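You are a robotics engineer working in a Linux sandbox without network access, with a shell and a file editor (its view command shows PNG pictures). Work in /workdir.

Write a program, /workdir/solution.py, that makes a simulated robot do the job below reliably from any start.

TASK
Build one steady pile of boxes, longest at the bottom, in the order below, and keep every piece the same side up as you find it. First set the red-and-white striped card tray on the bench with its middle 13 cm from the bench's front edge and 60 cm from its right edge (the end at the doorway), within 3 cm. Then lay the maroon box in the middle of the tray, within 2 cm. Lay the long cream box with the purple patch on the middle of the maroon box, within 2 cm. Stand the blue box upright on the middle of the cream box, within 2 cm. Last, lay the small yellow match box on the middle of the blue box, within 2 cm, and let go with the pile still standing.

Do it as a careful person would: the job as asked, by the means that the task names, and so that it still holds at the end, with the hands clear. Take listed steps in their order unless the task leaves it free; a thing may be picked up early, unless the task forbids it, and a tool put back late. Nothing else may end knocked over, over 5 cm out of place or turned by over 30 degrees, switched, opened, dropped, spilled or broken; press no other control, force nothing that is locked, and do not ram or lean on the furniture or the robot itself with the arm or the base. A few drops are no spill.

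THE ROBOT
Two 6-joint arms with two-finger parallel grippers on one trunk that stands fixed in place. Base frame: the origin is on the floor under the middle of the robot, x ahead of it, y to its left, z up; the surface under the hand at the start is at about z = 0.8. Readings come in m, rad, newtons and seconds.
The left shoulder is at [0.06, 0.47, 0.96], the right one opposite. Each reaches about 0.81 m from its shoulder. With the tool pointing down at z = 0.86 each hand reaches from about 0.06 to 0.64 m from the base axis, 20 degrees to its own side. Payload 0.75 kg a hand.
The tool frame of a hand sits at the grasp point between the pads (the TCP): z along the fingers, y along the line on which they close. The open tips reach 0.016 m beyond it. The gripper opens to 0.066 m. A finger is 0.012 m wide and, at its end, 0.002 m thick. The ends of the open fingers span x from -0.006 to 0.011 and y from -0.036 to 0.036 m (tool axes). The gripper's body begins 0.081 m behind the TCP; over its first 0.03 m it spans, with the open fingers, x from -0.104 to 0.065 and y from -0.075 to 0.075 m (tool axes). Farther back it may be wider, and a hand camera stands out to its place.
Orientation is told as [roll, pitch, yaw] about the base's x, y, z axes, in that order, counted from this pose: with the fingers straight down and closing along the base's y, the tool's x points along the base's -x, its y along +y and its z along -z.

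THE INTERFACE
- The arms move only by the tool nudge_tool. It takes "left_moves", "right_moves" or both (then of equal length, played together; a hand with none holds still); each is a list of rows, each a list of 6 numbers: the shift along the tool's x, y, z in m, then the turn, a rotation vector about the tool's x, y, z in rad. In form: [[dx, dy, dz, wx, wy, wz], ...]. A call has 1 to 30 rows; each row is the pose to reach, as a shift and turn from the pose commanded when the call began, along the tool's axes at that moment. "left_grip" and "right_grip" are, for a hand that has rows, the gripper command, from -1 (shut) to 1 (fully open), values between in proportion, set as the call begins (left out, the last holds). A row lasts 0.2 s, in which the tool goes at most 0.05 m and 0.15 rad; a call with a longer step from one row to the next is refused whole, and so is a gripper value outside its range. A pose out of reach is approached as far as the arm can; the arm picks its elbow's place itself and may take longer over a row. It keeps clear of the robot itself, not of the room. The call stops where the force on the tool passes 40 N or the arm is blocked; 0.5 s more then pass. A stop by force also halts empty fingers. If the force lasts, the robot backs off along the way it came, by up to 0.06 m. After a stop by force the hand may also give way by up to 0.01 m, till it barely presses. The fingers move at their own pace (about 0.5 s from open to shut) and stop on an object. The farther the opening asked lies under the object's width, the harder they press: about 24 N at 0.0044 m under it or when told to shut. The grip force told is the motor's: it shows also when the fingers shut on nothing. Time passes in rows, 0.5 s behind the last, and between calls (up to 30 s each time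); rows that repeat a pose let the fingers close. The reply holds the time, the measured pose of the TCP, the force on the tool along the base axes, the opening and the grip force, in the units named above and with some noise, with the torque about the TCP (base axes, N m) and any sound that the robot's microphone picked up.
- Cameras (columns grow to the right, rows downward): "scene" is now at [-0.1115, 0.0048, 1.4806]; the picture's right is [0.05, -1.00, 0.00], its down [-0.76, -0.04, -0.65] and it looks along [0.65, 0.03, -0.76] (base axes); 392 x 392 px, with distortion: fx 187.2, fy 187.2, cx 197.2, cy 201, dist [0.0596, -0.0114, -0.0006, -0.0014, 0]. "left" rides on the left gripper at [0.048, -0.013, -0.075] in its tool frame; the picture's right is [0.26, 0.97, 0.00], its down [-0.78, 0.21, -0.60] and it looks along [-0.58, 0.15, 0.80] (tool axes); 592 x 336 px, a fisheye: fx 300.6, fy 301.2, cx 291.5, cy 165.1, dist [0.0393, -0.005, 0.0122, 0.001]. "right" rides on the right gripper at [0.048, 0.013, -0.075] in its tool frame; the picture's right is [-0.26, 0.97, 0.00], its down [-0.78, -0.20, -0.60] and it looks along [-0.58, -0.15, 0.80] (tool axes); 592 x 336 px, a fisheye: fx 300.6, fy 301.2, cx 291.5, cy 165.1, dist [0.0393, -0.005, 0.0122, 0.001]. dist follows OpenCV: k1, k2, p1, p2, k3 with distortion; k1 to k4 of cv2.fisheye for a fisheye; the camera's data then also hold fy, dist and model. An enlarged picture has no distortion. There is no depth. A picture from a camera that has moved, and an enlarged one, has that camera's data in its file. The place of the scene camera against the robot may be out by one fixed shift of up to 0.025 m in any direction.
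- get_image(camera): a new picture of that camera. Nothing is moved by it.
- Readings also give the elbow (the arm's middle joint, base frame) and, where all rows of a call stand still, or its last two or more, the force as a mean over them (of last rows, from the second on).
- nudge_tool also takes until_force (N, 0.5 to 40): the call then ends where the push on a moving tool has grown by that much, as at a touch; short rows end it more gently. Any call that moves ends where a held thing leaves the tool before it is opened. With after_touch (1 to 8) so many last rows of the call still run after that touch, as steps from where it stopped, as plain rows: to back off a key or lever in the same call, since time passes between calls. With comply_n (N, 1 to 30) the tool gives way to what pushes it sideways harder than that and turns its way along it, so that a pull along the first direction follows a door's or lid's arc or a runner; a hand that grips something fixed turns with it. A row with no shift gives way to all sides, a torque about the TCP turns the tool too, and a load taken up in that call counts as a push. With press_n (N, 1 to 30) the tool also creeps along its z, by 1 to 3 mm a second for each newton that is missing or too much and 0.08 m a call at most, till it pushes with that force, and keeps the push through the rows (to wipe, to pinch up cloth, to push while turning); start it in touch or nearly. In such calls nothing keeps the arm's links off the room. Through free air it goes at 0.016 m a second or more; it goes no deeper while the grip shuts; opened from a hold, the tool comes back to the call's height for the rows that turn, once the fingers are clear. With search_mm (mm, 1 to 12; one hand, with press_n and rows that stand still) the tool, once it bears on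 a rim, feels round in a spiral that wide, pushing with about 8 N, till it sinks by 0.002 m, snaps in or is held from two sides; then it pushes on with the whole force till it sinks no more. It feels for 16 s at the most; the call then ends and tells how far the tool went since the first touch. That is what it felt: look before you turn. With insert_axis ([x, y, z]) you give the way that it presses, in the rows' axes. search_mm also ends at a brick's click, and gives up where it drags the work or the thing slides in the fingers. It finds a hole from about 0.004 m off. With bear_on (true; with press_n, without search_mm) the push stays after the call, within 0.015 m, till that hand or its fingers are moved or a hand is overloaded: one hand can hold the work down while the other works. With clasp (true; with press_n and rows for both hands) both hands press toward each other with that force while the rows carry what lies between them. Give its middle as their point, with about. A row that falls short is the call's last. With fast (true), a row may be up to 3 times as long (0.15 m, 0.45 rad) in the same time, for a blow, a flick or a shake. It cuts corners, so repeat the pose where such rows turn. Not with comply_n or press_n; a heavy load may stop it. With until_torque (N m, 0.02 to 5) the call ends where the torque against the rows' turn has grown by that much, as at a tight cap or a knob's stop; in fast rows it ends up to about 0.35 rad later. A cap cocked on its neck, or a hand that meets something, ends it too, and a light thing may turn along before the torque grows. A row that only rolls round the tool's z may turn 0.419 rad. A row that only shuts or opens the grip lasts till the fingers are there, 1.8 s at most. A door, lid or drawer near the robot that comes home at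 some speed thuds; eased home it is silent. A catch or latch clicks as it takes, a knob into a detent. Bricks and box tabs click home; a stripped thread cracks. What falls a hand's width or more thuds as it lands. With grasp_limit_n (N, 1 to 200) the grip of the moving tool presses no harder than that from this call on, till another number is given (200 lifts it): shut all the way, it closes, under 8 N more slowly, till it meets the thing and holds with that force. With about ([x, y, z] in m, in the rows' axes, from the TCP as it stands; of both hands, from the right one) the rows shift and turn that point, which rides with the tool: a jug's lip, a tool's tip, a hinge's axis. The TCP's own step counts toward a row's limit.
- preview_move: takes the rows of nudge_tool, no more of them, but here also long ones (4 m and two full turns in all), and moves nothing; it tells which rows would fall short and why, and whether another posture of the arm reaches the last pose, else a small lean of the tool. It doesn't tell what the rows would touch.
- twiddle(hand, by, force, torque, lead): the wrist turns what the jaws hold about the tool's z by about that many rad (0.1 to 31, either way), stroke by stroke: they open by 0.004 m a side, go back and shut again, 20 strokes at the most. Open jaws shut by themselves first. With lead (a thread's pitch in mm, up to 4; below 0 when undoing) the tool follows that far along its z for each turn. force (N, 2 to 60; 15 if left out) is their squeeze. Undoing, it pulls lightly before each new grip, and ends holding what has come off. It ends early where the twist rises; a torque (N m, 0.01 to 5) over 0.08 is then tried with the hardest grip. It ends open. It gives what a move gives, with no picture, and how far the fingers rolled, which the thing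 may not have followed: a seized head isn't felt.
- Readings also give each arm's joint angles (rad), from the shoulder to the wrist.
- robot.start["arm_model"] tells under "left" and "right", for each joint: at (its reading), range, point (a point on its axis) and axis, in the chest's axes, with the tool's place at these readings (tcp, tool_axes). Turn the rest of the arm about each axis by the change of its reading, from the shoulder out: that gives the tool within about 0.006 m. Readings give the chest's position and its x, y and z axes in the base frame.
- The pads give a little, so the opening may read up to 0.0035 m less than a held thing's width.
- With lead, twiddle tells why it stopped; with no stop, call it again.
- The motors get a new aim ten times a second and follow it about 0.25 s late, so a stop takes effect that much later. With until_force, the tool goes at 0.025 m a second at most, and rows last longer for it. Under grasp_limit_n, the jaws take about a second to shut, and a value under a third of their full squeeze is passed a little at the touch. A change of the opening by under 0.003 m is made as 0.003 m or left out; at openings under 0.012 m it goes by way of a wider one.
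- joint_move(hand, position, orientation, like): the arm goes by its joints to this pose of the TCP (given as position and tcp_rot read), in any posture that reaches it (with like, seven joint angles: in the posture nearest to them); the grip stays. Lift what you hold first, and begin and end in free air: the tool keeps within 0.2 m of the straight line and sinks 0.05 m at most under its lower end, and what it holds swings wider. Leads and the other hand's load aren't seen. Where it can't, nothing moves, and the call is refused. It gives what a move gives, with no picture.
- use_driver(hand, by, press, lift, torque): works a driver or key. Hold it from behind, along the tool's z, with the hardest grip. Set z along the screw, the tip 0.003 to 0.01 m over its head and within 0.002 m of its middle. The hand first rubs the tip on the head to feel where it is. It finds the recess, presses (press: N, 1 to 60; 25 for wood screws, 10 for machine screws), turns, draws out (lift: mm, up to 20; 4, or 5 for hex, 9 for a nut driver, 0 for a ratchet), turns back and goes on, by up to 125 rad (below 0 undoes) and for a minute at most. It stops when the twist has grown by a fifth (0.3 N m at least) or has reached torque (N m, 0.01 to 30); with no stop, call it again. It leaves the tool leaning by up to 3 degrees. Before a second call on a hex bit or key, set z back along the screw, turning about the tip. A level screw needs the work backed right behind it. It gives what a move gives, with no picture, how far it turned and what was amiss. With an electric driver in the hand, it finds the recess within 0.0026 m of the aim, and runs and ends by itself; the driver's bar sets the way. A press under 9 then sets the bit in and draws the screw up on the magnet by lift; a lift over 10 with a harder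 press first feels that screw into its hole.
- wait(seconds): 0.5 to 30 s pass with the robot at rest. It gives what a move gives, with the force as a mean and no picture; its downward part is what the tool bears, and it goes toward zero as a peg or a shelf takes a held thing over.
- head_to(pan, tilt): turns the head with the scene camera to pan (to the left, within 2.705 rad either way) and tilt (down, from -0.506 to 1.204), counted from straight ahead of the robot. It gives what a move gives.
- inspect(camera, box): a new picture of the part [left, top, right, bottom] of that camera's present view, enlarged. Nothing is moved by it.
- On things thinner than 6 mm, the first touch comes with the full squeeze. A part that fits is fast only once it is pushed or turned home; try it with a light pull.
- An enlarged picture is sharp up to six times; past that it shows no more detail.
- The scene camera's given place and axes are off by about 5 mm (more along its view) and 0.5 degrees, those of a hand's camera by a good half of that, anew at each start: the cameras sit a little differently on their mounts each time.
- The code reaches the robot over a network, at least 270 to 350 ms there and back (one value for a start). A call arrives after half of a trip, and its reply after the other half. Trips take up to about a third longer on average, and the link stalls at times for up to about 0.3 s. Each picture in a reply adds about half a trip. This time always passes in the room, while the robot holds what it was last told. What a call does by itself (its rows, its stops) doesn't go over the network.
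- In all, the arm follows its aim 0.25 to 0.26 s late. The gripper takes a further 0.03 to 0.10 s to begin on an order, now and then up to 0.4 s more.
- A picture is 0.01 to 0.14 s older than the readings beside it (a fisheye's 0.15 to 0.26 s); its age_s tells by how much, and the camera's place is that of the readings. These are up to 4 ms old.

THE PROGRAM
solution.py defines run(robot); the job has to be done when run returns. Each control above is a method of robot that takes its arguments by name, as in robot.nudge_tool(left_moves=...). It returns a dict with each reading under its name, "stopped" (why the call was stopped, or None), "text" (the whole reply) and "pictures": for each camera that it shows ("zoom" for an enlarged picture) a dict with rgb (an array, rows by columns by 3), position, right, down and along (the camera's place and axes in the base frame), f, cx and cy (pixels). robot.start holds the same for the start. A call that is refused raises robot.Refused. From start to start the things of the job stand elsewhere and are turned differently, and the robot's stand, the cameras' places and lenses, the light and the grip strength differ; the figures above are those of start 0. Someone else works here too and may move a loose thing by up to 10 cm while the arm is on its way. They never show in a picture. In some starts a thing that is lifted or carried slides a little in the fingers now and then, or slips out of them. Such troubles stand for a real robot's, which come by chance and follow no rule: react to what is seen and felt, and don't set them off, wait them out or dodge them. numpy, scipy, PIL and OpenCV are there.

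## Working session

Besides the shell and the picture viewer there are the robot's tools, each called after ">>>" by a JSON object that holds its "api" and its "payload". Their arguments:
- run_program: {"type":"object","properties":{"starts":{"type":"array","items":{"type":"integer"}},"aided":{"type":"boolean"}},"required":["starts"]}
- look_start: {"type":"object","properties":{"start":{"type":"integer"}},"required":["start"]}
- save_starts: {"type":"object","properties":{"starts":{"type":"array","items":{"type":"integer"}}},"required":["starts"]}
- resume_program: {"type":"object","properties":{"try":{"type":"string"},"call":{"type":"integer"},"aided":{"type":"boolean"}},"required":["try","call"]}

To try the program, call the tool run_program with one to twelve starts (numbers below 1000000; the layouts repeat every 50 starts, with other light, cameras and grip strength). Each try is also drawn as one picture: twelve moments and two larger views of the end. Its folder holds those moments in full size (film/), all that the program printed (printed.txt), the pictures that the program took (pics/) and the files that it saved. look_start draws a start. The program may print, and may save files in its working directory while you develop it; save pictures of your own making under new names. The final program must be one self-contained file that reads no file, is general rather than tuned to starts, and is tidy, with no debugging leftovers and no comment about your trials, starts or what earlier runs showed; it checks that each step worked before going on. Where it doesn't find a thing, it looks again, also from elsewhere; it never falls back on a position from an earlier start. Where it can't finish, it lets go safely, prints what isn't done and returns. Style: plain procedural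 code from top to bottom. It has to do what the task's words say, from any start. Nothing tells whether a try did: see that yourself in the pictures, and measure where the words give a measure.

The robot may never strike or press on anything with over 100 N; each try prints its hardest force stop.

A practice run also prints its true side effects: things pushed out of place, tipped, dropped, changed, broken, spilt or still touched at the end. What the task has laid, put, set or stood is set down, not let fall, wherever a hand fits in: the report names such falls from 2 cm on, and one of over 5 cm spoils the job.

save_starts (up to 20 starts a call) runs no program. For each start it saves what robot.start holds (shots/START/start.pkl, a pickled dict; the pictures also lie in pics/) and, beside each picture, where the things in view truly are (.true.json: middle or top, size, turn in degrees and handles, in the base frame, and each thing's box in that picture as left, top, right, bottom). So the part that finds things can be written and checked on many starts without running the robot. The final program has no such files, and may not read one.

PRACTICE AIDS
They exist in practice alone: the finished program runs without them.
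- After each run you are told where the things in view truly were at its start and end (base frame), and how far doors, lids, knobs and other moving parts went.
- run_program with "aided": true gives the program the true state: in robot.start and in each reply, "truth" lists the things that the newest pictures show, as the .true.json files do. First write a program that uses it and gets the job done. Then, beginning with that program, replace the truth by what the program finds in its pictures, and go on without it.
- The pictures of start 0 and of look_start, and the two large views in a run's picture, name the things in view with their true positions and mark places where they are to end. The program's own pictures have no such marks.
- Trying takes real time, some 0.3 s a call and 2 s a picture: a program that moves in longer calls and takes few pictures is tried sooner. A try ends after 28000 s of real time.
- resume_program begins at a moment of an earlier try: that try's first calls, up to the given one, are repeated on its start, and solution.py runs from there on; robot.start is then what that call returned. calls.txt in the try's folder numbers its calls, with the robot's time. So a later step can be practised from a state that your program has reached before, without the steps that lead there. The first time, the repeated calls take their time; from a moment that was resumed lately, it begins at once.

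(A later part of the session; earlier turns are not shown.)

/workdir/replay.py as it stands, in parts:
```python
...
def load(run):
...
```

```bash
cd /workdir && cat src/e_plan.py; cat dev.py
```

```text
# ---------------------------------------------------------------- deciding what to do

def tray_goal(job):
    return to_world(job["bench"], np.array([FROM_FRONT_EDGE, FROM_RIGHT_EDGE, 0.0]))


def surface_of(thing):
    """The height at which something lies on this piece."""
    return bottom_of(thing) + TRAY_FLOOR if thing["name"] == "tray" else top_of(thing)


def landed(job, thing):
    """The piece flat on whatever lies under its middle."""
    floors = [surface_of(other) for other in others_than(job, thing["name"])
              if outside_footprint(other, thing["p"]) < 0 and surface_of(other) < thing["p"][2]]
    floor = max(floors, default=BENCH_Z)
    return resting(thing["name"], thing["p"], yaw_of(thing), floor, face_down(thing))


def lies_on(upper, lower):
    return upper["p"][2] > lower["p"][2] - 0.005 and footprint_gap(upper, lower) < -0.002


def place_in_pile(job, name):
    """The piece as it should lie on the one before it. The pile runs along the bench's edge."""
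    if name == "tray":
        return resting(name, tray_goal(job), yaw_of(job["bench"]) + np.pi / 2, BENCH_Z)
    before = ORDER[ORDER.index(name) - 1]
    below = job["things"][before] if is_in_place(job, before) else place_in_pile(job, before)
    return resting(name, below["p"], yaw_of(below), surface_of(below))


def is_in_place(job, name):
    """Whether a piece is where it belongs; one that others lie on is judged less strictly."""
    if name not in job["things"]:
        return False
    thing, wanted = job["things"][name], place_in_pile(job, name)
    along, across, up = np.abs(to_local(wanted, thing["p"]))
    covered = any(lies_on(other, thing) for other in others_than(job, name))
    return (np.hypot(along, across) < TOLERANCE[name] * (0.8 if covered else 0.6)
            and up < 0.006 and tilt_of(thing) < 0.1 and (name != "blue" or across < 0.01))


def pile_targets(job, name):
    """Poses for a piece in the pile, each with a cost for lying askew."""
    wanted = place_in_pile(job, name)
    step = np.pi / 12 if name in ("blue", "yellow") else np.pi
    return [(dict(wanted, R=turn(angle * UP) @ wanted["R"]), 1.5 * abs(wrap(angle, np.pi / 2)))
            for angle in np.arange(0, 2 * np.pi - 0.01, step)]


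def in_the_way(job, name):
    """A later piece that lies on this one or takes the room it needs, the highest first."""
    thing, wanted = job["things"][name], place_in_pile(job, name)
    route = np.linspace(thing["p"], wanted["p"])
    blockers = []
    for other in filter(None, map(job["things"].get, ORDER[ORDER.index(name) + 1:])):
        room = 0.06 if other["name"] in ("blue", "yellow") else 0.008
        too_tall = (name == "tray" and other["name"] == "blue"
                    and level_distance(route, other["p"]).min() < 0.15)
        if too_tall or lies_on(other, thing) or footprint_gap(wanted, other) < room:
            blockers.append(other)
    return max(blockers, key=top_of)["name"] if blockers else None


def parking_spots(job, name):
    """Places on bare bench, clear of the other pieces and of the tray's way, each with a cost."""
    grid = block(np.arange(0.07, CLEAR_DEPTH - 0.06, 0.02), np.arange(0.08, 1.25, 0.02), (0,))
    spots = to_world(job["bench"], grid)
    radius = level_distance(corners(job["things"][name]), job["things"][name]["p"]).max()
    room = level_distance(spots, tray_goal(job)) - 0.22
    for other in others_than(job, name):
        wanted = 0.15 if name == "blue" and other["name"] in ("maroon", "cream") else 0.04
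        room = np.minimum(room, outside_footprint(other, spots) - radius - wanted)
    if name != "tray":
        for p in np.linspace(job["things"]["tray"]["p"], tray_goal(job), 20):
            room = np.minimum(room, level_distance(spots, p) - 0.115 - radius)
    costs = (4 * level_distance(spots, job["things"][name]["p"]) + 0.5 * ramp(room, 0.04, 0)
             + 3 * ramp(np.abs(grid[:, 0] - CLEAR_DEPTH / 2) + radius, 0.09, 0.14))
    views, chosen = wide_views(job), []
    for k in np.argsort(costs):
        apart = all(level_distance(spots[k], spot) > 0.06 for spot, _ in chosen)
        if room[k] > 0 and apart and len(chosen) < 8 and is_bare(job, views, spots[k], radius):
            chosen.append((spots[k], costs[k]))
    return chosen


def parking_targets(job, name):
    """Poses out of the way, each with a cost that includes going on from there to the pile."""
    thing, in_pile, onward = job["things"][name], pile_targets(job, name), []
    for hand, grip in itertools.product(HANDS, grips_for(thing)):
        put = min(cost + strain(job, hand, attached(at, grip["pose"])) for at, cost in in_pile)
        if put < np.inf:
            onward.append((hand, grip["pose"], grip["cost"] + put))
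    angles = np.arange(0, 6.2, np.pi / 6 if name in ("blue", "yellow") else np.pi / 2)
    targets = []
    for (spot, cost), angle in itertools.product(parking_spots(job, name), angles):
        parked = resting(name, spot, yaw_of(job["bench"]) + angle, BENCH_Z, face_down(thing))
        later = [put + strain(job, hand, attached(parked, pose)) for hand, pose, put in onward]
        targets.append((parked, cost + min(later + [HOPELESS])))
    return targets


def is_bare(job, views, spot, radius):
    points = spot + (radius + 0.01) * block(np.linspace(-1, 1, 9), np.linspace(-1, 1, 9), (0,))
    looks = []
    for view in views:
        seen = in_sight(view, points, job["things"].values())
        looks += list(pick(view["colour"]["bench"], project(view, points[seen])))
    return len(looks) > 30 and np.mean(looks) > 0.8


def grips_for(thing):
    """Ways to hold a piece: the hand's pose in the piece's frame, width, opening and cost."""
    face = face_down(thing)
    size = np.abs(face) @ SIZE[thing["name"]]
    usual_depth = min(GRIP_DEPTH[thing["name"]], size[2] - 0.003)
    grips = []
    for quarter, lean in itertools.product(range(4), np.radians(np.arange(0, 51, 5))):
        ahead, axes = level_direction(quarter * np.pi / 2), tool_axes(quarter * np.pi / 2, lean)
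        length, width = size[quarter % 2], size[1 - quarter % 2]
        if thing["name"] == "tray":
            holds = [(side * width / 2 * axes[:, 1], 0.002, 0.03, usual_depth, 2 * (width > length))
                     for side in (-1, 1)]
        elif width < FULL_OPENING - 0.008:
            holds = [(0 * ahead, width, min(FULL_OPENING, width + 0.022), usual_depth, 10 * width)]
            if length > 0.1:
                holds += [(shift * ahead, width, width + 0.009, depth,
                           1.5 + 40 * abs(shift) + 0.03 / depth)
                          for shift in (-0.02, 0, 0.02) for depth in (0.011, 0.018)]
        else:
            continue
        tips = (finger_solids(0.0)[0][:4] @ axes[2]).min()
        for place, thickness, opening, depth, cost in holds:
            pad = axes @ [0.002, 0, 0.016 - 0.45 * depth]
            p = place - (pad @ ahead) * ahead + UP * (size[2] / 2 - depth - tips)
            grips.append({"pose": {"p": face.T @ p, "R": face.T @ axes}, "width": thickness,
                          "opening": opening, "stroke": depth / np.cos(lean) + 0.016,
                          "cost": cost + (lean / 0.6) ** 2})
    return grips


def backed_off(pose, distance):
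    return offset(pose, -distance * pose["R"][:, 2])


def look_pose(take, grip):
    """The pose from which a hand's camera sees the whole piece before the hand closes in."""
    return attached(take, {"p": np.array([0.04, 0, -0.05 - grip["stroke"]]), "R": np.eye(3)})


def strain(job, hand, pose):
    """The cost of a pose to the arm: infinite out of reach, or with the wrist nearly straight."""
    wrist = wrist_from_shoulder(job, hand, offset(pose, 0.02 * UP))
    reach, twist = np.linalg.norm(wrist), abs(twist_of(job, hand, pose))
    if not 0.22 < reach < ARM_LENGTH - 0.007 or twist > 2.2 or pose["R"][2, 2] > -0.55:
        return np.inf
    forearm_pitch = np.arcsin(wrist[2] / reach) - np.arccos(reach / ARM_LENGTH)
    outward = level_direction(np.arctan2(wrist[1], wrist[0]))
    bend = pose["R"][:, 2] @ (np.sin(forearm_pitch) * outward - np.cos(forearm_pitch) * UP)
    if bend < 0.12:
        return np.inf
    return (6 * ramp(ARM_LENGTH - reach, 0.062, 0.007) ** 2 + 2 * ramp(reach, 0.3, 0.2)
            + 4 * ramp(bend, 0.5, 0.12) ** 2 + (twist / 1.5) ** 2)


def crowding(job, hand, name, pose, grip):
    """The cost of coming close to the bench or to other pieces, and the closest of those."""
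    local = hand_points(hand, grip["opening"])
    points = np.vstack([to_world(backed_off(pose, back), local) for back in (0, grip["stroke"])])
    margin = np.tile(np.interp(local[:, 2], [-0.07, -0.03, 0.016], [0.02, 0.006, 0.003]), 2)
    gaps = {None: points[:, 2] - ground_under(job, points)}
    gaps.update({thing["name"]: distance_to(thing, points) for thing in others_than(job, name)})
    costs = {other: 8 * np.maximum(1 - gap / margin, 0).max() ** 2 for other, gap in gaps.items()}
    return sum(costs.values()), max(costs, key=costs.get)


def hiding(job, pose):
    """The cost of a hand's coming between the scene camera and what it holds."""
    sight = pose["p"] - job["whole scene"]["p"]
    return 3 * ramp(np.arccos(pose["R"][:, 2] @ sight / np.linalg.norm(sight)), 0.8, 0.3)


def plan_move(job, name, targets):
    """The hand, grip and target that are easiest together, or None if nothing is in reach."""
    options = []
    for hand, grip in itertools.product(HANDS, grips_for(job["things"][name])):
        take = attached(job["things"][name], grip["pose"])
        first = grip["cost"] + strain(job, hand, take)
        if first == np.inf:
            continue
        crowded, neighbour = crowding(job, hand, name, take, grip)
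        first += crowded + 2 * sum(failed["hand"] == hand and is_near(failed["take"], take, 0.02, 0.3)
                                   for failed in job["failed plans"])
        for target, cost in targets:
            put = attached(target, grip["pose"])
            cost += first + strain(job, hand, put) + hiding(job, put)
            options.append(dict(grip, name=name, hand=hand, take=take, put=put, target=target,
                                cost=cost, hindrance=neighbour if crowded > 8 else None))
    best = None
    for plan in sorted(options, key=lambda option: option["cost"]):
        if plan["cost"] >= (best["cost"] if best else np.inf):
            break
        hand, take, put = plan["hand"], plan["take"], plan["put"]
        on_the_way = [look_pose(take, plan)] + path_between(job, hand, take, put)[::3]
        worst = max(strain(job, hand, pose) for pose in on_the_way)
        plan["cost"] += crowding(job, hand, name, put, plan)[0] + 0.4 * np.clip(worst - 2, 0, 10)
        if best is None or plan["cost"] < best["cost"]:
            best = plan
    return best


def next_plan(job, name):
    """The move that brings this piece into the pile, or one that prepares for that."""
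    blocker = in_the_way(job, name)
    if blocker:
        return plan_move(job, blocker, parking_targets(job, blocker))
    direct = plan_move(job, name, pile_targets(job, name))
    if direct and direct["cost"] < 12:
        return direct
    later = ORDER[ORDER.index(name) + 1:]
    aside = direct["hindrance"] if direct and direct["hindrance"] in later else name
    detour = plan_move(job, aside, parking_targets(job, aside))
    if detour and detour["cost"] + 2 < (direct["cost"] if direct else HOPELESS):
        return detour
    return direct




# ======== development wrapper ========
import pickle, time, traceback
np.set_printoptions(precision=3, suppress=True, linewidth=170)
TN={'striped card tray':'tray','maroon fuse box':'maroon','gasket shellac box':'cream','blue spark plug box':'blue','yellow match box':'yellow'}
LOG=[];NOTES=[];TRUTH={};JOB=[None]
def note(*a): NOTES.append('%3d '%len(LOG)+' '.join(str(x) for x in a))
def mm(v): return str(np.round(np.array(v)*1000,1))
class Proxy:
    def __init__(s,r):
        s.r=r;s.start=r.start;s.Refused=r.Refused
    def __getattr__(s,n):
        def call(**k):
            try: rep=getattr(s.r,n)(**k)
            except s.r.Refused as e:
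                LOG.append((n,k,str(e)));note('REFUSED',n,e);raise
            LOG.append((n,k,dict(rep,pictures={c:{a:b for a,b in p.items() if a!='rgb'} for c,p in rep.get('pictures',{}).items()})))
            for t in rep.get('truth') or []:
                if t['name'] in TN and 'centre' in t: TRUTH[TN[t['name']]]=t
            if rep.get('stopped'): note('STOPPED',rep['stopped'])
            ex=[l for l in rep.get('text','').split('\n') if any(w in l.lower() for w in('sound','short','slip','left the','hear'))]
            if ex and n=='nudge_tool': note('TEXT',ex)
            return rep
        return call
def show(t):
    if not t: return str(t)
    s='%s %s yaw %.1f tilt %.1f'%(t['name'],mm(t['p']),np.degrees(yaw_of(t)),np.degrees(tilt_of(t)))
    T=TRUTH.get(t['name'])
    if T: s+=' | err %s yaw %.1f truetilt %s'%(mm(t['p']-np.array(T['centre'])),np.degrees(wrap(yaw_of(t)-np.radians(T['yaw']),np.pi)),T.get('tilt'))
    return s
def fitstr(f): return '%d/%d c%.2f'%(f['met'],f['count'],f['colour'])
def hook(name,after):
    f=globals()[name]
    def g(*a,**k):
        r=f(*a,**k)
        try: after(r,*a,**k)
        except Exception as e: note('hook error',name,repr(e))
        return r
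    globals()[name]=g
LASTFIT=[None];FITS=[]
import sys
hook('agreement',lambda r,*a:LASTFIT.__setitem__(0,r) or FITS.append((sys._getframe(2).f_code.co_name,r,a,relative(current(a[0][0]),current(a[1])))) or FITS.__delitem__(slice(0,-40)))
hook('new_job',lambda r,*a:JOB.__setitem__(0,r))
hook('find_pieces',lambda r,job,*a:[note('   seen',show(t),fitstr(t) if 'met' in t else '') for t in job['things'].values()]+[missing_pieces(job) and note('MISSING',missing_pieces(job))])
hook('find_missing_in',lambda r,job,v:note('!! elsewhere',missing_pieces(job),[show(t) for t in job['things'].values()][-1:]))
hook('survey',lambda r,job:note('survey',r,'goal',mm(tray_goal(job)),'yaw %.1f'%np.degrees(yaw_of(job['bench'])),'mount',mm(job['mount']['left']),mm(job['mount']['right'])))
def bend_of(job,hand,pose):
    w=wrist_from_shoulder(job,hand,pose);x,y,z=w
    pitch=np.arctan2(z,np.hypot(x,y))-np.arccos(min(np.linalg.norm(w)/0.6,1))
    return pose['R'][:,2]@(np.sin(pitch)*level_direction(np.arctan2(y,x))-np.cos(pitch)*UP)
def _plan(p,job,name,*a,**k):
    if not p: return note('PLAN none',name)
    take=attached(job['things'][name],p['pose']);put=attached(p['target'],p['pose'])
    note('PLAN',name,p['hand'],'cost %.1f'%p['cost'],'lean %.0f'%np.degrees(np.arccos(-take['R'][2,2])),'head %.0f>%.0f'%(np.degrees(heading_of(take)),np.degrees(heading_of(put))),'reach %.3f>%.3f'%tuple(np.linalg.norm(wrist_from_shoulder(job,p['hand'],x)) for x in(take,put)),'bend %.2f>%.2f'%tuple(bend_of(job,p['hand'],x) for x in(take,put)),'open %.3f'%p['opening'],'to',mm(p['target']['p']),p['hindrance'] or '')
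hook('plan_move',_plan)
def _sight(ok,job,hand,wanted=None):
    f=FITS[-1];v=f[2][0][0];d=v['free']['x']-v['free']['mean']
    note('  sight','' if ok else 'FAILED',hand,'innov',mm(d[:3]),np.round(np.degrees(d[3:]),1),fitstr(f[1]))
hook('sight_hand',_sight)
hook('still_there',lambda r,job,n:note('  still_there',n,r))
hook('settle',lambda r,job,hand,pose,*a:note('  settle',r,mm(true_pose(job,hand)['p']-pose['p']),'%.1f'%np.degrees(np.linalg.norm(turn_between(pose['R'],true_pose(job,hand)['R'])))))
hook('pick_up',lambda r,job,p:note(' pick_up',r,'width',opening_of(job,p['hand'])))
hook('sight_load',lambda r,job,hand,*a,**k:note('  load',show(r),*[fitstr(f[1]) for f in FITS if f[0]=='sight_load'][-1:],'w',opening_of(job,hand)))
def _seat(r,job,hand):
    b=job['seat']
    if r is not b and b['name']!='tray': note('  seat' if b['met']==np.inf else '  !! seat',r and (mm(r['p']-b['p']),np.round(np.degrees(turn_between(b['R'],r['R'])),1),fitstr(r)))
hook('seat_in_fingers',_seat)
hook('lift',lambda r,*a:r or note('  lift False'))
hook('find_fallen',lambda r,*a:note('!! fallen',show(r),r and fitstr(r),r and np.round(r['R'][:,2],2)))
hook('touch_down',lambda r,job,hand,t:note('  touch',mm(job['things'][t['name']]['p']-t['p']),job['read'][hand+'_wrist_force']))
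hook('set_down',lambda r,*a:note(' set_down',r))
MOST_MOVES=13
INJECT=None
#INJECT
EVENTS={}
def _events(job,robot):
    rnd=np.random.default_rng(int(abs(robot.start['right_position'][0]*1e4+robot.start['left_position'][1]*1e7)));job['rnd']=rnd
    for key,kind in (INJECT[rnd.integers(len(INJECT))] if INJECT else []): EVENTS[key]=kind
hook('new_job',_events)
_carry=carry_over
def carry_over(job,hand,target):
    global follow
    name=job['load'][hand]['name'];kind=EVENTS.pop((name,bool(level_distance(target['p'],tray_goal(job))<.05)),None)
    if not kind: return _carry(job,hand,target)
    rnd=job['rnd'];f=follow;far=rnd.uniform(.04,.13) if kind=='drop' else rnd.uniform(.2,.3)
    def part(job,hand,poses,pace): return f(job,hand,poses[:1]+[p for p in poses[1:] if level_distance(p['p'],poses[-1]['p'])>far],pace)
    follow=part;_carry(job,hand,target);follow=f
    if kind=='tip':
        p=true_pose(job,hand);s=rnd.choice([-1,1]);f(job,hand,[{'p':p['p']+[0,0,.005],'R':turn(p['R'][:,1]*.62*(1 if p['R'][2,0]*0+np.cross(p['R'][:,1],p['R'][:,2])[2]<0 else -1))@p['R']}],.012)
    note('!! INJECT',kind,name,mm(job['things'][name]['p']))
    set_opening(job,hand,min(.066,job['grip width']+(.008 if kind=='slide' else .02)));set_opening(job,hand,0)
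    return _carry(job,hand,target) if kind=='slide' and is_holding(job,hand) else False
_run=run
def run(robot):
    t0=time.process_time()
    try: _run(Proxy(robot))
    except Exception:
        note(traceback.format_exc());print(traceback.format_exc()[-600:])
    note('cpu %.0f clock %s'%(time.process_time()-t0,JOB[0]['read']['clock']))
    if type(robot).__name__!='Replay':
        pickle.dump((robot.start,LOG),open('log.pkl','wb'));open('notes.txt','w').write('\n'.join(NOTES)+'\n')
```

```bash
cd /workdir && sed -n '/^19[0-9] /,/^33[0-9] /p' runs/014_start25/notes.txt | cut -c1-200; ls runs/014_start25 runs/014_start25/film
```

```text
190   sight  right innov [ 7. -5.  1.] [-0.   0.3  0.1] 69/70 c1.00
191   settle True [1.9 1.4 1. ] 0.3
192   sight  right innov [-0.1  1.3  0.8] [-0.1 -0.1  0.1] 46/46 c1.00
196   settle True [0.7 0.4 0.5] 0.1
197   settle True [-0.   1.1 -1.6] 0.2
199   seat ('[-0.5 -0.7  0.4]', array([-0.1, -0.1,  0.2]), '36/36 c1.00')
199  pick_up True width 0.0542
202   load maroon [ 423.3 -236.3  838.7] yaw 90.6 tilt 0.9 | err [15.3 -5.3 -0.3] yaw 0.6 truetilt 0 54/55 c1.00 w 0.0542
203 !! INJECT drop maroon [ 422.  -101.7  863.1]
205  set_down False
208   !! seat ('[15.6 -0.3 15.9]', array([-0.3, -6.7, -0.8]), '31/35 c1.00')
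210   load maroon [426.2 -14.6 842.9] yaw 90.0 tilt 16.0 | err [15.2 -4.6 -1.1] yaw 1.0 truetilt 16 103/106 c1.00 w 0.0542
214   settle True [-3.4 -1.6  1.4] 0.5
215   !! seat ('[ 6.7  0.3 -1. ]', array([0.5, 2.8, 0.4]), '34/34 c1.00')
217   load maroon [418.6 -10.8 831.5] yaw 91.0 tilt 10.7 | err [18.6 -3.8 -5.5] yaw 1.0 truetilt 12 101/106 c0.92 w 0.0542
218 STOPPED stopped in row 7 (right hand): the force on the tool passed its limit at 40 N (the readings are from after the stop); the commanded pose is now the measured one
218   settle False [-0.2  2.8  9.9] 6.0
219   !! seat ('[-0.8 -0.9 -3.1]', array([ 0.8,  2.7, -0.1]), '33/33 c1.00')
221   load maroon [425.5  -4.2 850.8] yaw 91.6 tilt 9.5 | err [17.5 -4.2 -3.2] yaw 0.6 truetilt 10 95/96 c0.99 w 0.0542
225   settle True [ 0.1 -0.8 -2.8] 0.3
226   !! seat ('[ 2.8  0.5 -3.3]', array([ 0.1, 10.3, -0. ]), '33/35 c1.00')
228   load maroon [424.4 -10.4 833.8] yaw 90.3 tilt 10.3 | err [17.4 -3.4 -3.2] yaw 0.3 truetilt 11 85/88 c0.97 w 0.0542
230   settle True [ 0.7 -1.2 -0.3] 0.2
231   !! seat ('[-0.4  0.2 -2.5]', array([0.1, 6. , 0.1]), '35/36 c1.00')
233   load maroon [425.   -9.1 835.6] yaw 90.5 tilt 6.1 | err [18.  -4.1 -3.4] yaw 0.5 truetilt 7 82/82 c0.97 w 0.0542
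234   settle True [-0.2  1.2  0.7] 0.4
235   !! seat ('[ 0.9 -0.  -3. ]', array([-0.2,  5.5, -0.2]), '35/35 c1.00')
237   load maroon [424.7  -6.8 835.3] yaw 90.8 tilt 5.1 | err [17.7 -3.8 -3.7] yaw 0.8 truetilt 6 81/81 c0.96 w 0.0542
241   settle True [-0.4  0.4 -0.2] 0.3
243   touch [-0.7  2.9  5.5] [-4.5, -4.5, 13.8]
244   !! seat ('[-0.2 -0.2 -5.6]', array([-0. , 10.6, -0.4]), '33/40 c0.97')
246   load maroon [424.   -6.1 832.3] yaw 91.1 tilt 10.2 | err [17.  -4.1 -2.7] yaw 1.1 truetilt 10 70/71 c0.94 w 0.0542
249   load maroon [424.4  -6.  831.9] yaw 91.1 tilt 10.1 | err [17.4 -4.  -3.1] yaw 1.1 truetilt 10 70/72 c0.95 w 0.0542
251   settle True [-0.6  0.5  0.9] 0.7
252   !! seat ('[-2.6 -0.5 -0.3]', array([-0.2,  4.8,  0.4]), '39/49 c1.00')
254   load maroon [424.2  -8.8 834.9] yaw 91.0 tilt 5.2 | err [17.2 -3.8 -3.1] yaw 1.0 truetilt 6 68/69 c0.95 w 0.0542
258   settle True [-0.1 -0.6 -1.9] 0.6
259   !! seat ('[-2.7 -0.1 -5. ]', array([0. , 8.8, 0.1]), '26/26 c0.77')
261   load maroon [422.7  -9.9 836.1] yaw 90.4 tilt 11.0 | err [15.7 -3.9 -1.9] yaw 0.4 truetilt 11 61/62 c0.98 w 0.0542
262   settle True [-0.7  1.7 -0.2] 0.6
263   !! seat None
265   load maroon [422.3  -7.2 833.9] yaw 91.1 tilt 9.8 | err [17.3 -4.2 -2.1] yaw 0.1 truetilt 10 61/61 c0.96 w 0.0542
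266   settle True [-1.6 -0.1  0.5] 0.7
267   !! seat ('[ 8.7 -1.5 11.2]', array([-1.4, -5.7,  0.4]), '45/60 c0.00')
269   load maroon [425.4  -6.9 829.5] yaw 91.9 tilt 4.0 | err [20.4 -2.9 -8.5] yaw 0.9 truetilt 7 59/61 c0.99 w 0.0542
271   settle True [-0.2 -0.8 -1.8] 0.2
272   !! seat ('[-2.6  1.7  7.6]', array([-0.7,  0.8, -0. ]), '52/70 c0.00')
274   load maroon [420.5  -6.6 834.1] yaw 90.1 tilt 2.8 | err [19.5 -3.6 -4.9] yaw 1.1 truetilt 4 59/61 c0.99 w 0.0542
278   settle True [ 0.6 -1.1 -0.4] 0.2
280   touch [2.1 1.5 6.2] [-14.0, -14.3, 13.4]
281   !! seat ('[ 0.2 -0.7 21.2]', array([ 1.5,  8.3, -1.2]), '53/64 c0.00')
283   load maroon [423.9  -6.7 835.3] yaw 88.9 tilt 7.2 | err [16.9 -3.7 -1.7] yaw -0.1 truetilt 6 58/59 c0.98 w 0.0542
286   load maroon [423.5  -6.5 836.2] yaw 88.9 tilt 7.2 | err [16.5 -4.5 -0.8] yaw -0.1 truetilt 6 59/59 c0.98 w 0.0542
287 STOPPED stopped in row 6 (right hand): the force on the tool passed its limit at 40 N (the readings are from after the stop); the commanded pose is now the measured one
287   settle False [ 4.6 -1.7  8.5] 3.5
290   load maroon [426.8  -8.3 841.5] yaw 89.5 tilt 3.3 | err [16.8 -4.3 -1.5] yaw 0.5 truetilt 4 59/59 c0.99 w 0.0542
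292 STOPPED stopped in row 4 (right hand): the force on the tool passed its limit at 42 N (the readings are from after the stop); the commanded pose is now the measured one
292   settle False [ 4.2 -4.5 12.1] 2.5
295   load maroon [425.9  -9.9 845. ] yaw 89.9 tilt 2.5 | err [16.9 -3.9 -1. ] yaw -0.1 truetilt 4 59/60 c0.98 w 0.0542
296 STOPPED stopped in row 3 (right hand): the force on the tool passed its limit at 41 N (the readings are from after the stop); the commanded pose is now the measured one
296   settle False [ 4.4 -4.9 13.3] 3.0
299   load maroon [425.9 -10.  845.7] yaw 90.0 tilt 3.1 | err [15.9 -4.  -1.3] yaw -0.0 truetilt 4 59/60 c0.98 w 0.0542
300 STOPPED stopped in row 4 (right hand): the force on the tool passed its limit at 40 N (the readings are from after the stop); the commanded pose is now the measured one
300   settle False [ 4.9 -5.3 13.9] 3.7
303   load maroon [426.4 -10.1 845.7] yaw 90.0 tilt 3.8 | err [16.4 -4.1 -1.3] yaw 0.0 truetilt 5 60/61 c0.97 w 0.0542
304 STOPPED stopped in row 4 (right hand): the force on the tool passed its limit at 40 N (the readings are from after the stop); the commanded pose is now the measured one
304   settle False [ 5.4 -5.4 14.2] 4.1
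305   !! seat ('[-0.8  0.8 -0.6]', array([-0.2, -0.6,  0.2]), '46/65 c0.00')
307   load maroon [427.  -10.2 845.9] yaw 90.2 tilt 4.2 | err [17.  -4.2 -1.1] yaw 0.2 truetilt 5 60/61 c0.97 w 0.0542
308 STOPPED stopped in row 4 (right hand): the force on the tool passed its limit at 40 N (the readings are from after the stop); the commanded pose is now the measured one
308   settle False [ 5.8 -5.  14.3] 4.3
309 STOPPED stopped in row 4 (right hand): the force on the tool passed its limit at 40 N (the readings are from after the stop); the commanded pose is now the measured one
309   touch [ 4.6 -4.7 22.7] [3.0, 3.8, -0.7]
312   load maroon [427.6 -10.5 846.2] yaw 90.0 tilt 4.7 | err [16.6 -3.5 -1.8] yaw 1.0 truetilt 6 59/60 c0.97 w 0.0542
313  set_down False
315 STOPPED stopped in row 8 (right hand): the force on the tool passed its limit at 40 N (the readings are from after the stop); the commanded pose is now the measured one
315   touch [-3.2  0.6 27.9] [7.4, 0.4, -1.6]
331    seen tray [423.3  53.3 810.2] yaw -94.8 tilt 0.0 | err [14.3 -4.7  0.2] yaw 0.2 truetilt 0 72/73 c1.00
runs/014_start25:
calls.txt
film
film.png
log.pkl
notes.txt
pics
printed.txt
solution.py

runs/014_start25/film:
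00_0s.png
01_30s.png
02_64s.png
03_109s.png
04_157s.png
05_221s.png
06_313s.png
07_434s.png
08_568s.png
09_704s.png
10_825s.png
11_954s.png
```

```bash
cd /workdir && sed -n '/^31[0-9] /,$p' runs/014_start29/notes.txt | cut -c1-220
```

```text
310   sight  left innov [-1.8 -3.  -0.4] [ 0.3 -0.1 -0.7] 48/57 c0.79
312   settle True [-1.8 -0.  -1.9] 0.4
313   sight  left innov [ 0.  -0.4  0.4] [ 0.   0.1 -0. ] 16/17 c0.75
315   settle True [-0.1 -1.4 -0.5] 0.4
316   settle True [-0.4  0.3 -0.4] 0.2
318  pick_up True width 0.0019
321   load tray [432.7 226.  826.6] yaw 0.2 tilt 0.7 | err [ 1.7  4.  -3.4] yaw 0.2 truetilt 1 50/52 c1.00 w 0.0019
324   load tray [409.4 -48.3 821.3] yaw -89.7 tilt 0.4 | err [ 1.4  1.7 -0.7] yaw 0.3 truetilt 0 33/35 c1.00 w 0.0019
326   touch [-1.1 -0.7 -0.2] [-6.5, 9.1, 6.4]
328   load tray [408.6 -50.5 809.8] yaw -90.5 tilt 0.2 | err [ 0.6  1.5 -0.2] yaw -0.5 truetilt 0 33/34 c1.00 w 0.0019
328  set_down True
339    seen tray [408.4 -50.6 810.2] yaw -90.4 tilt 0.0 | err [0.4 2.4 0.2] yaw -0.4 truetilt 0 88/90 c0.99
339    seen cream [ 292.6 -238.2  818. ] yaw 89.9 tilt 0.0 | err [-0.4  1.8  0. ] yaw -0.1 truetilt 0 85/85 c0.71
339    seen blue [ 430.4 -361.3  822.8] yaw 150.4 tilt 90.0 | err [-0.6  0.7 -0.2] yaw 85.4 truetilt 90 59/59 c1.00
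339    seen maroon [ 473.6 -242.5  820. ] yaw 91.4 tilt 0.1 | err [-0.4  1.5  0. ] yaw -0.6 truetilt 0 92/93 c0.99
339    seen yellow [451.2 410.2 807.5] yaw 59.9 tilt 0.0 | err [1.2 3.2 0.5] yaw -0.1 truetilt 0 44/45 c0.91
339 PLAN maroon right cost 1.9 lean 20 head 91>90 reach 0.448>0.498 bend 0.71>0.73 open 0.066 to [408.4 -50.6 823.5] 
342   still_there maroon True
343   sight  right innov [5.7 6.  1.7] [ 0.   1.1 -0.3] 63/63 c1.00
344   settle True [-0.1 -0.6 -1.4] 0.5
345   sight  right innov [0.3 0.2 0.5] [-0.   0.1  0. ] 47/47 c1.00
346   settle True [-0.4 -0.1  0.5] 0.4
347   settle True [-0.3 -0.4 -0.8] 0.4
349   seat ('[-1.8  0.4  1.3]', array([0.2, 0.2, 0.1]), '36/36 c1.00')
349  pick_up True width 0.0542
351   !! seat ('[ 5.5 -0.2 13.5]', array([-0. ,  0.2,  0. ]), '39/39 c1.00')
352   load maroon [ 475.2 -241.3  822.2] yaw 91.7 tilt 0.9 | err [ 1.2  0.7 -0.8] yaw -0.3 truetilt 0 61/61 c1.00 w 0.0542
352   lift False
355   touch [ 2.6 -1.6 -0.7] [2.9, 0.1, 10.2]
365    seen tray [408.4 -50.6 810.2] yaw -90.4 tilt 0.0 | err [0.4 2.4 0.2] yaw -0.4 truetilt 0 88/90 c1.00
365    seen cream [ 292.6 -238.2  818. ] yaw 89.9 tilt 0.0 | err [-0.4  1.8  0. ] yaw -0.1 truetilt 0 85/85 c0.69
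365    seen blue [ 430.4 -361.3  822.8] yaw 150.5 tilt 90.0 | err [-0.6  0.7 -0.2] yaw 85.5 truetilt 90 59/59 c1.00
365    seen maroon [ 474.8 -243.7  820. ] yaw 91.3 tilt 0.0 | err [-0.2  1.3  0. ] yaw 0.3 truetilt 0 92/93 c0.99
365    seen yellow [451.2 410.2 807.5] yaw 59.9 tilt 0.0 | err [1.2 3.2 0.5] yaw -0.1 truetilt 0 43/45 c0.91
365 PLAN maroon right cost 2.5 lean 0 head 91>90 reach 0.478>0.552 bend 0.88>0.96 open 0.066 to [408.4 -50.6 823.5] 
367   still_there maroon True
368   sight  right innov [-0.9  0.1 -1.3] [-0.   0.3  0. ] 70/71 c1.00
370   settle True [-0.8 -0.4 -0.5] 0.1
371   sight  right innov [-0.3  0.2 -0.3] [0.  0.2 0.1] 44/44 c1.00
372   settle True [-0.2  0.1 -0.2] 0.1
375   settle True [ 0.1 -0.2 -0.1] 0.1
377   seat ('[-0.8  0.7  0.4]', array([ 0.2, -0.3, -0. ]), '35/36 c1.00')
377  pick_up True width 0.0542
379   !! seat ('[-0.4 -0.4 -0.9]', array([0.3, 0.9, 0.3]), '38/38 c1.00')
380   load maroon [ 474.4 -245.8  835.7] yaw 91.7 tilt 1.0 | err [ 1.4  1.2 -1.3] yaw -0.3 truetilt 0 63/63 c1.00 w 0.0542
383   !! seat ('[-0.4  0.4  1.1]', array([-0.3, -0.6, -0.2]), '37/38 c1.00')
385   load maroon [406.6 -51.9 860.1] yaw 89.3 tilt 1.0 | err [0.6 2.1 0.1] yaw 0.3 truetilt 2 91/92 c0.98 w 0.0542
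387   settle True [-0.4 -0.4 -1.3] 0.3
390   load maroon [407.7 -51.1 832.2] yaw 89.0 tilt 0.3 | err [-0.3  2.9  1.2] yaw 0.0 truetilt 1 92/92 c0.93 w 0.0542
392   touch [0.8 0.9 2.3] [0.0, -0.1, 5.9]
395   load maroon [408.7 -49.4 825.7] yaw 89.4 tilt 0.4 | err [-0.3  2.6  1.7] yaw -0.6 truetilt 1 87/88 c0.85 w 0.0542
395  set_down True
406    seen tray [408.6 -50.5 810.2] yaw -90.4 tilt 0.0 | err [0.6 2.5 0.2] yaw -0.4 truetilt 0 88/90 c0.85
406    seen cream [ 292.6 -238.2  818. ] yaw 89.9 tilt 0.0 | err [-0.4  1.8  0. ] yaw -0.1 truetilt 0 85/85 c0.68
406    seen blue [ 430.4 -361.3  822.8] yaw 150.5 tilt 90.0 | err [-0.6  0.7 -0.2] yaw 85.5 truetilt 90 59/59 c1.00
406    seen maroon [409.3 -48.2 823.5] yaw 89.5 tilt 0.0 | err [ 0.3  2.8 -0.5] yaw -0.5 truetilt 0 82/82 c0.95
406    seen yellow [451.2 410.2 807.5] yaw 59.9 tilt 0.0 | err [1.2 3.2 0.5] yaw -0.1 truetilt 0 45/45 c0.91
406 PLAN cream right cost 1.3 lean 15 head 90>90 reach 0.301>0.520 bend 0.53>0.86 open 0.054 to [409.3 -48.2 861.5] 
409   still_there cream True
410   sight  right innov [ 0.3 -0.1  1.7] [0.2 0.6 0.1] 45/59 c1.00
412   settle True [0.9 0.5 0.4] 0.4
413   sight  right innov [-0.5  0.9 -1.5] [ 0.3 -0.2 -0. ] 40/40 c0.97
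414   settle True [-0.5 -1.6 -0.1] 0.4
415   settle True [-0.6 -1.2 -1.4] 0.2
417   seat ('[-0.6  0.7  1.6]', array([-0. , -0.4, -0. ]), '24/24 c0.64')
417  pick_up True width 0.0307
420   load cream [ 294.1 -236.5  838. ] yaw 90.3 tilt 1.1 | err [ 0.1  1.5 -0. ] yaw 0.3 truetilt 1 47/47 c0.93 w 0.0307
421 !! INJECT slide cream [ 295.  -235.9  839. ]
426   !! seat ('[ 6.2  0.3 20.7]', array([-0.4,  0.8, -0.3]), '27/27 c0.93')
428   load cream [404.2 -46.8 859.7] yaw 89.8 tilt 1.9 | err [-0.8  2.2  1.7] yaw -0.2 truetilt 2 78/78 c0.93 w 0.0306
430   settle True [ 0.9 -0.5 -1.1] 0.1
433   load cream [411.2 -48.9 868.5] yaw 89.2 tilt 0.1 | err [-0.8  2.1  1.5] yaw 0.2 truetilt 1 80/80 c0.93 w 0.0306
435   touch [1.1 0.4 1.8] [5.4, 6.0, 9.6]
438   load cream [409.7 -47.7 863.2] yaw 89.4 tilt 0.2 | err [-0.3  2.3  1.2] yaw -0.6 truetilt 1 78/79 c0.94 w 0.0306
438  set_down True
458 !! fallen cream [539.2 -10.9 825.5] yaw 92.6 tilt 67.4 | err [141.2  38.1  -1.5] yaw 3.6 truetilt 59 42/74 c0.53 [0.92 0.02 0.38]
467 !! fallen maroon [451.4 -34.4 834.9] yaw 91.5 tilt 59.9 | err [-0.6  1.6 10.9] yaw 2.5 truetilt 0 68/77 c1.00 [ 0.86 -0.    0.5 ]
468    seen tray [428.8 -44.1 810.2] yaw 89.2 tilt 0.0 | err [0.8 1.9 0.2] yaw 0.2 truetilt 0 65/73 c0.80
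468    seen cream [539.2 -10.9 825.5] yaw 92.6 tilt 67.4 | err [141.2  38.1  -1.5] yaw 3.6 truetilt 59 42/74 c0.53
468    seen blue [ 430.4 -361.3  822.8] yaw 150.4 tilt 90.0 | err [-0.6  0.7 -0.2] yaw 85.4 truetilt 90 59/59 c1.00
468    seen maroon [451.4 -34.4 834.9] yaw 91.5 tilt 59.9 | err [-0.6  1.6 10.9] yaw 2.5 truetilt 0 68/77 c1.00
468    seen yellow [451.2 410.2 807.5] yaw 59.9 tilt 0.0 | err [1.2 3.2 0.5] yaw -0.1 truetilt 0 44/45 c0.91
468 PLAN none maroon
472 PLAN maroon left cost 42.4 lean 34 head -90>-90 reach 0.534>0.406 bend 0.59>0.65 open 0.062 to [409.8 210.  827.2] 
472 cpu 98 clock 675.9
```

```bash
cd /workdir && cat > tr.py <<'EOF'
import pickle,sys,numpy as np
TN={'striped card tray':'tray','maroon fuse box':'maroon','gasket shellac box':'cream','blue spark plug box':'blue','yellow match box':'yellow'}
start,LOG=pickle.load(open('runs/%s/log.pkl'%sys.argv[1],'rb'))
a,b=map(int,sys.argv[2].split('-'))
names=sys.argv[3].split(',') if len(sys.argv)>3 else list(TN.values())
for i in range(a-1,min(b,len(LOG))):
    n,k,r=LOG[i]
    if isinstance(r,str): print(i+1,n,r);continue
    s='%d %s %s'%(i+1,n,' '.join(x if 'moves' in x else '%s=%s'%(x,k[x]) for x in k if x!='box'))
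    for h in('left','right'):
        if h+'_moves' in k: s+=' p%s w%s F%s'%(np.round(np.array(r[h+'_position'])*1000).astype(int),r[h+'_gripper_width'],r[h+'_wrist_force'])
    for t in r.get('truth') or []:
        if TN.get(t['name']) in names and 'centre' in t: s+=' | %s %s y%s t%s'%(TN[t['name']][0],np.round(np.array(t['centre'])*1000).astype(int),t['yaw'],t.get('tilt'))
    print(s)
EOF
python3 tr.py 014_start29 430-448 tray,maroon,cream; cat runs/014_start29/printed.txt
```

```text
430 nudge_tool right_moves p[411 -51 895] w0.0306 F[15.0, 16.6, -2.4] | t [428 -46 810] y-91.0 t0 | m [452 -36 824] y-91.0 t0 | c [412 -51 867] y-91.0 t1
431 get_image camera=right | t [428 -46 810] y-91.0 t0 | m [452 -36 824] y-91.0 t0 | c [412 -51 867] y-91.0 t1
432 inspect camera=scene | t [428 -46 810] y-91.0 t0 | m [452 -36 824] y-91.0 t0 | c [412 -51 867] y-91.0 t1
433 get_image camera=left | t [428 -46 810] y-91.0 t0 | m [452 -36 824] y-91.0 t0 | c [412 -51 867] y-91.0 t1
434 nudge_tool right_moves p[410 -51 891] w0.0306 F[2.6, 2.2, 5.0] | t [428 -46 810] y-91.0 t0 | m [452 -36 824] y-91.0 t0 | c [410 -50 863] y-90.0 t1
435 nudge_tool right_moves p[410 -50 890] w0.0306 F[5.4, 6.0, 9.6] | t [428 -46 810] y-91.0 t0 | m [452 -36 824] y-91.0 t0 | c [410 -50 862] y-90.0 t1
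436 get_image camera=right | t [428 -46 810] y-91.0 t0 | m [452 -36 824] y-91.0 t0 | c [410 -50 862] y-90.0 t1
437 inspect camera=scene | t [428 -46 810] y-91.0 t0 | m [452 -36 824] y-91.0 t0 | c [410 -50 862] y-90.0 t1
438 get_image camera=left | t [428 -46 810] y-91.0 t0 | m [452 -36 824] y-91.0 t0 | c [410 -50 862] y-90.0 t1
439 nudge_tool right_moves p[410 -50 890] w0.0306 F[-5.5, -4.6, -2.4] | t [428 -46 810] y-91.0 t0 | m [452 -36 824] y-91.0 t0 | c [410 -50 862] y-90.0 t1
440 nudge_tool right_moves right_grip=0.6242424242424243 p[410 -50 891] w0.0536 F[5.7, 5.5, 0.5] | t [428 -46 810] y-91.0 t0 | m [452 -36 824] y-91.0 t0 | c [398 -49 827] y-91.0 t59
441 nudge_tool right_moves p[411 -67 950] w0.0536 F[-1.3, 1.1, -9.6] | t [428 -46 810] y-91.0 t0 | m [452 -36 824] y-91.0 t0 | c [398 -49 827] y-91.0 t59
442 nudge_tool right_moves p[ 312 -376 1085] w0.0536 F[9.5, 4.1, 2.3] | t [428 -46 810] y-91.0 t0 | m [452 -36 824] y-91.0 t0 | c [398 -49 827] y-91.0 t59
443 nudge_tool right_moves p[ 305 -422 1097] w0.0536 F[-5.9, -0.5, -5.4] | t [428 -46 810] y-91.0 t0 | m [452 -36 824] y-91.0 t0 | c [398 -49 827] y-91.0 t59
444 nudge_tool right_moves right_grip=1.0 p[ 305 -422 1097] w0.0656 F[-5.6, -1.8, -5.3] | t [428 -46 810] y-91.0 t0 | m [452 -36 824] y-91.0 t0 | c [398 -49 827] y-91.0 t59
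445 nudge_tool left_moves p[ 299  425 1104] w0.0659 F[-0.5, -0.4, -10.3] | t [428 -46 810] y-91.0 t0 | m [452 -36 824] y-91.0 t0 | c [398 -49 827] y-91.0 t59
446 inspect camera=scene | t [428 -46 810] y-91.0 t0 | m [452 -36 824] y-91.0 t0 | c [398 -49 827] y-91.0 t59
447 inspect camera=scene | t [428 -46 810] y-91.0 t0 | m [452 -36 824] y-91.0 t0 | c [398 -49 827] y-91.0 t59
448 inspect camera=scene | t [428 -46 810] y-91.0 t0 | m [452 -36 824] y-91.0 t0 | c [398 -49 827] y-91.0 t59
Stopped because there is no way to move the maroon piece. Not in the pile: maroon, cream, blue, yellow.
```

View /workdir/runs/014_start29/film.png

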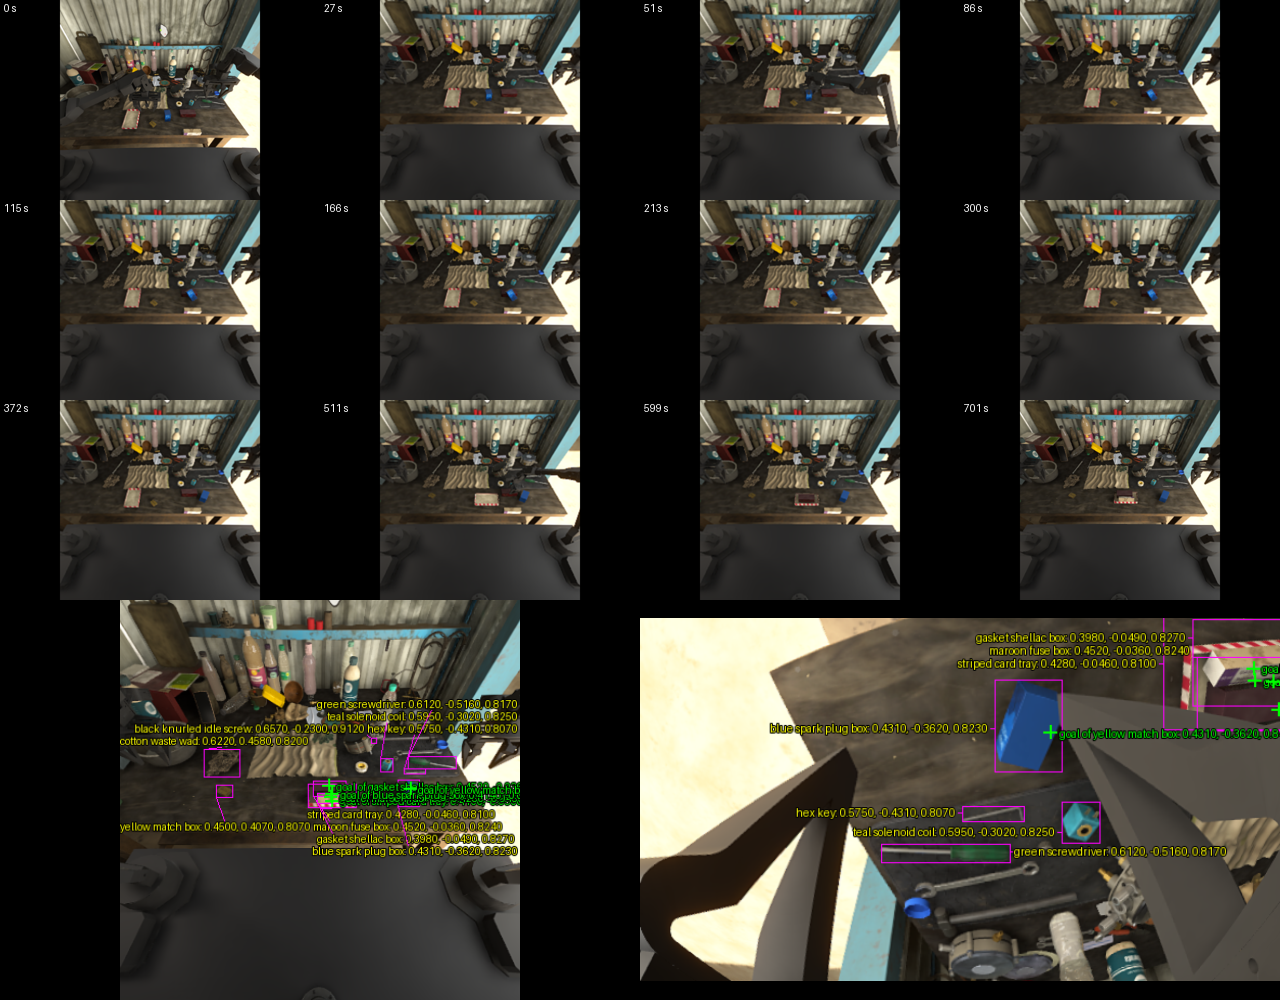

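```bash
cd /workdir && python3 tr.py 014_start29 420-426 tray,maroon,cream; python3 tr.py 014_start25 202-222 maroon,tray; python3 replay.py 014_start25 216-221 2>&1 | tail -3
```

```text
420 inspect camera=scene | t [408 -53 810] y-90.0 t0 | m [409 -51 824] y-90.0 t0 | c [ 294 -238  838] y-90.0 t1
421 nudge_tool right_moves p[ 293 -239  847] w0.0307 F[1.2, 0.4, -10.3] | t [408 -53 810] y-90.0 t0 | m [409 -51 824] y-90.0 t0 | c [ 295 -238  839] y-90.0 t1
422 nudge_tool right_moves right_grip=0.17272727272727262 p[ 294 -238  848] w0.0387 F[2.6, 2.3, -10.4] | t [408 -53 810] y-90.0 t0 | m [409 -51 824] y-90.0 t0 | c [ 295 -238  818] y-90.0 t0
423 nudge_tool right_moves right_grip=-1.0 p[ 294 -239  848] w0.0306 F[-0.5, 0.4, -2.8] | t [408 -53 810] y-90.0 t0 | m [409 -51 824] y-90.0 t0 | c [ 295 -237  819] y-90.0 t0
424 nudge_tool right_moves p[405 -49 886] w0.0306 F[-14.8, -17.1, -2.5] | t [424 -47 810] y-90.0 t0 | m [447 -37 824] y-90.0 t0 | c [405 -50 857] y-90.0 t2
425 nudge_tool left_moves p[330 157 965] w0.0659 F[-9.8, 10.8, -3.2] | t [424 -47 810] y-90.0 t0 | m [448 -36 824] y-90.0 t0 | c [405 -49 858] y-90.0 t2
426 get_image camera=right | t [424 -47 810] y-90.0 t0 | m [448 -36 824] y-90.0 t0 | c [405 -49 858] y-90.0 t2
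202 inspect camera=scene | t [408  -1 810] y-90.0 t0 | m [ 408 -231  839] y-90.0 t0
203 nudge_tool right_moves p[407 -99 868] w0.0542 F[-14.3, -13.7, -1.0] | t [408  -1 810] y-90.0 t0 | m [406 -95 864] y-90.0 t0
204 nudge_tool right_moves right_grip=1.0 p[407 -98 869] w0.0661 F[-12.2, -10.4, 0.8] | t [408  -1 810] y-90.0 t0 | m [ 406 -105  839] y-90.0 t17
205 nudge_tool right_moves right_grip=-1.0 p[407 -98 869] w0.0542 F[-7.3, -6.6, 2.3] | t [408  -1 810] y-90.0 t0 | m [ 406 -106  838] y-90.0 t17
206 nudge_tool right_moves p[415  -5 874] w0.0542 F[-17.7, -21.9, 1.9] | t [410  73 810] y-91.0 t0 | m [411 -12 844] y-91.0 t16
207 nudge_tool left_moves p[325 199 928] w0.0658 F[-7.8, 7.9, 0.5] | t [410  75 810] y-91.0 t0 | m [411 -10 844] y-91.0 t16
208 get_image camera=right | t [410  75 810] y-91.0 t0 | m [411 -10 844] y-91.0 t16
209 inspect camera=scene | t [410  75 810] y-91.0 t0 | m [411 -10 844] y-91.0 t16
210 get_image camera=left | t [410  75 810] y-91.0 t0 | m [411 -10 844] y-91.0 t16
211 nudge_tool right_moves p[411  18 860] w0.0542 F[2.0, 1.9, 8.6] | t [410  77 811] y-91.0 t0 | m [408   7 840] y-90.0 t2
212 nudge_tool right_moves p[410  17 860] w0.0542 F[12.3, 17.3, 10.4] | t [406  68 811] y-92.0 t0 | m [401  -4 836] y-90.0 t11
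213 nudge_tool right_moves p[408  14 860] w0.0542 F[-4.5, -4.7, 11.7] | t [406  67 810] y-92.0 t0 | m [400  -5 837] y-90.0 t12
214 nudge_tool right_moves p[409  14 860] w0.0542 F[4.4, 10.0, 15.9] | t [405  66 810] y-92.0 t0 | m [400  -6 836] y-90.0 t12
215 get_image camera=right | t [405  66 810] y-92.0 t0 | m [400  -7 836] y-90.0 t12
216 inspect camera=scene | t [405  65 810] y-92.0 t0 | m [400  -7 836] y-90.0 t12
217 get_image camera=left | t [405  65 810] y-92.0 t0 | m [400  -7 837] y-90.0 t12
218 nudge_tool right_moves p[414  16 875] w0.0542 F[-15.0, -21.4, -3.6] | t [405  64 811] y-92.0 t0 | m [406  -3 853] y-89.0 t10
219 get_image camera=right | t [405  64 811] y-92.0 t0 | m [407  -1 854] y-89.0 t10
220 inspect camera=scene | t [405  64 810] y-92.0 t0 | m [408   0 854] y-89.0 t10
221 get_image camera=left | t [405  64 810] y-92.0 t0 | m [408   0 854] y-89.0 t10
222 nudge_tool right_moves p[412  12 857] w0.0542 F[18.1, 23.6, 6.9] | t [405  64 811] y-92.0 t0 | m [407  -4 837] y-89.0 t11
4 pictures
```

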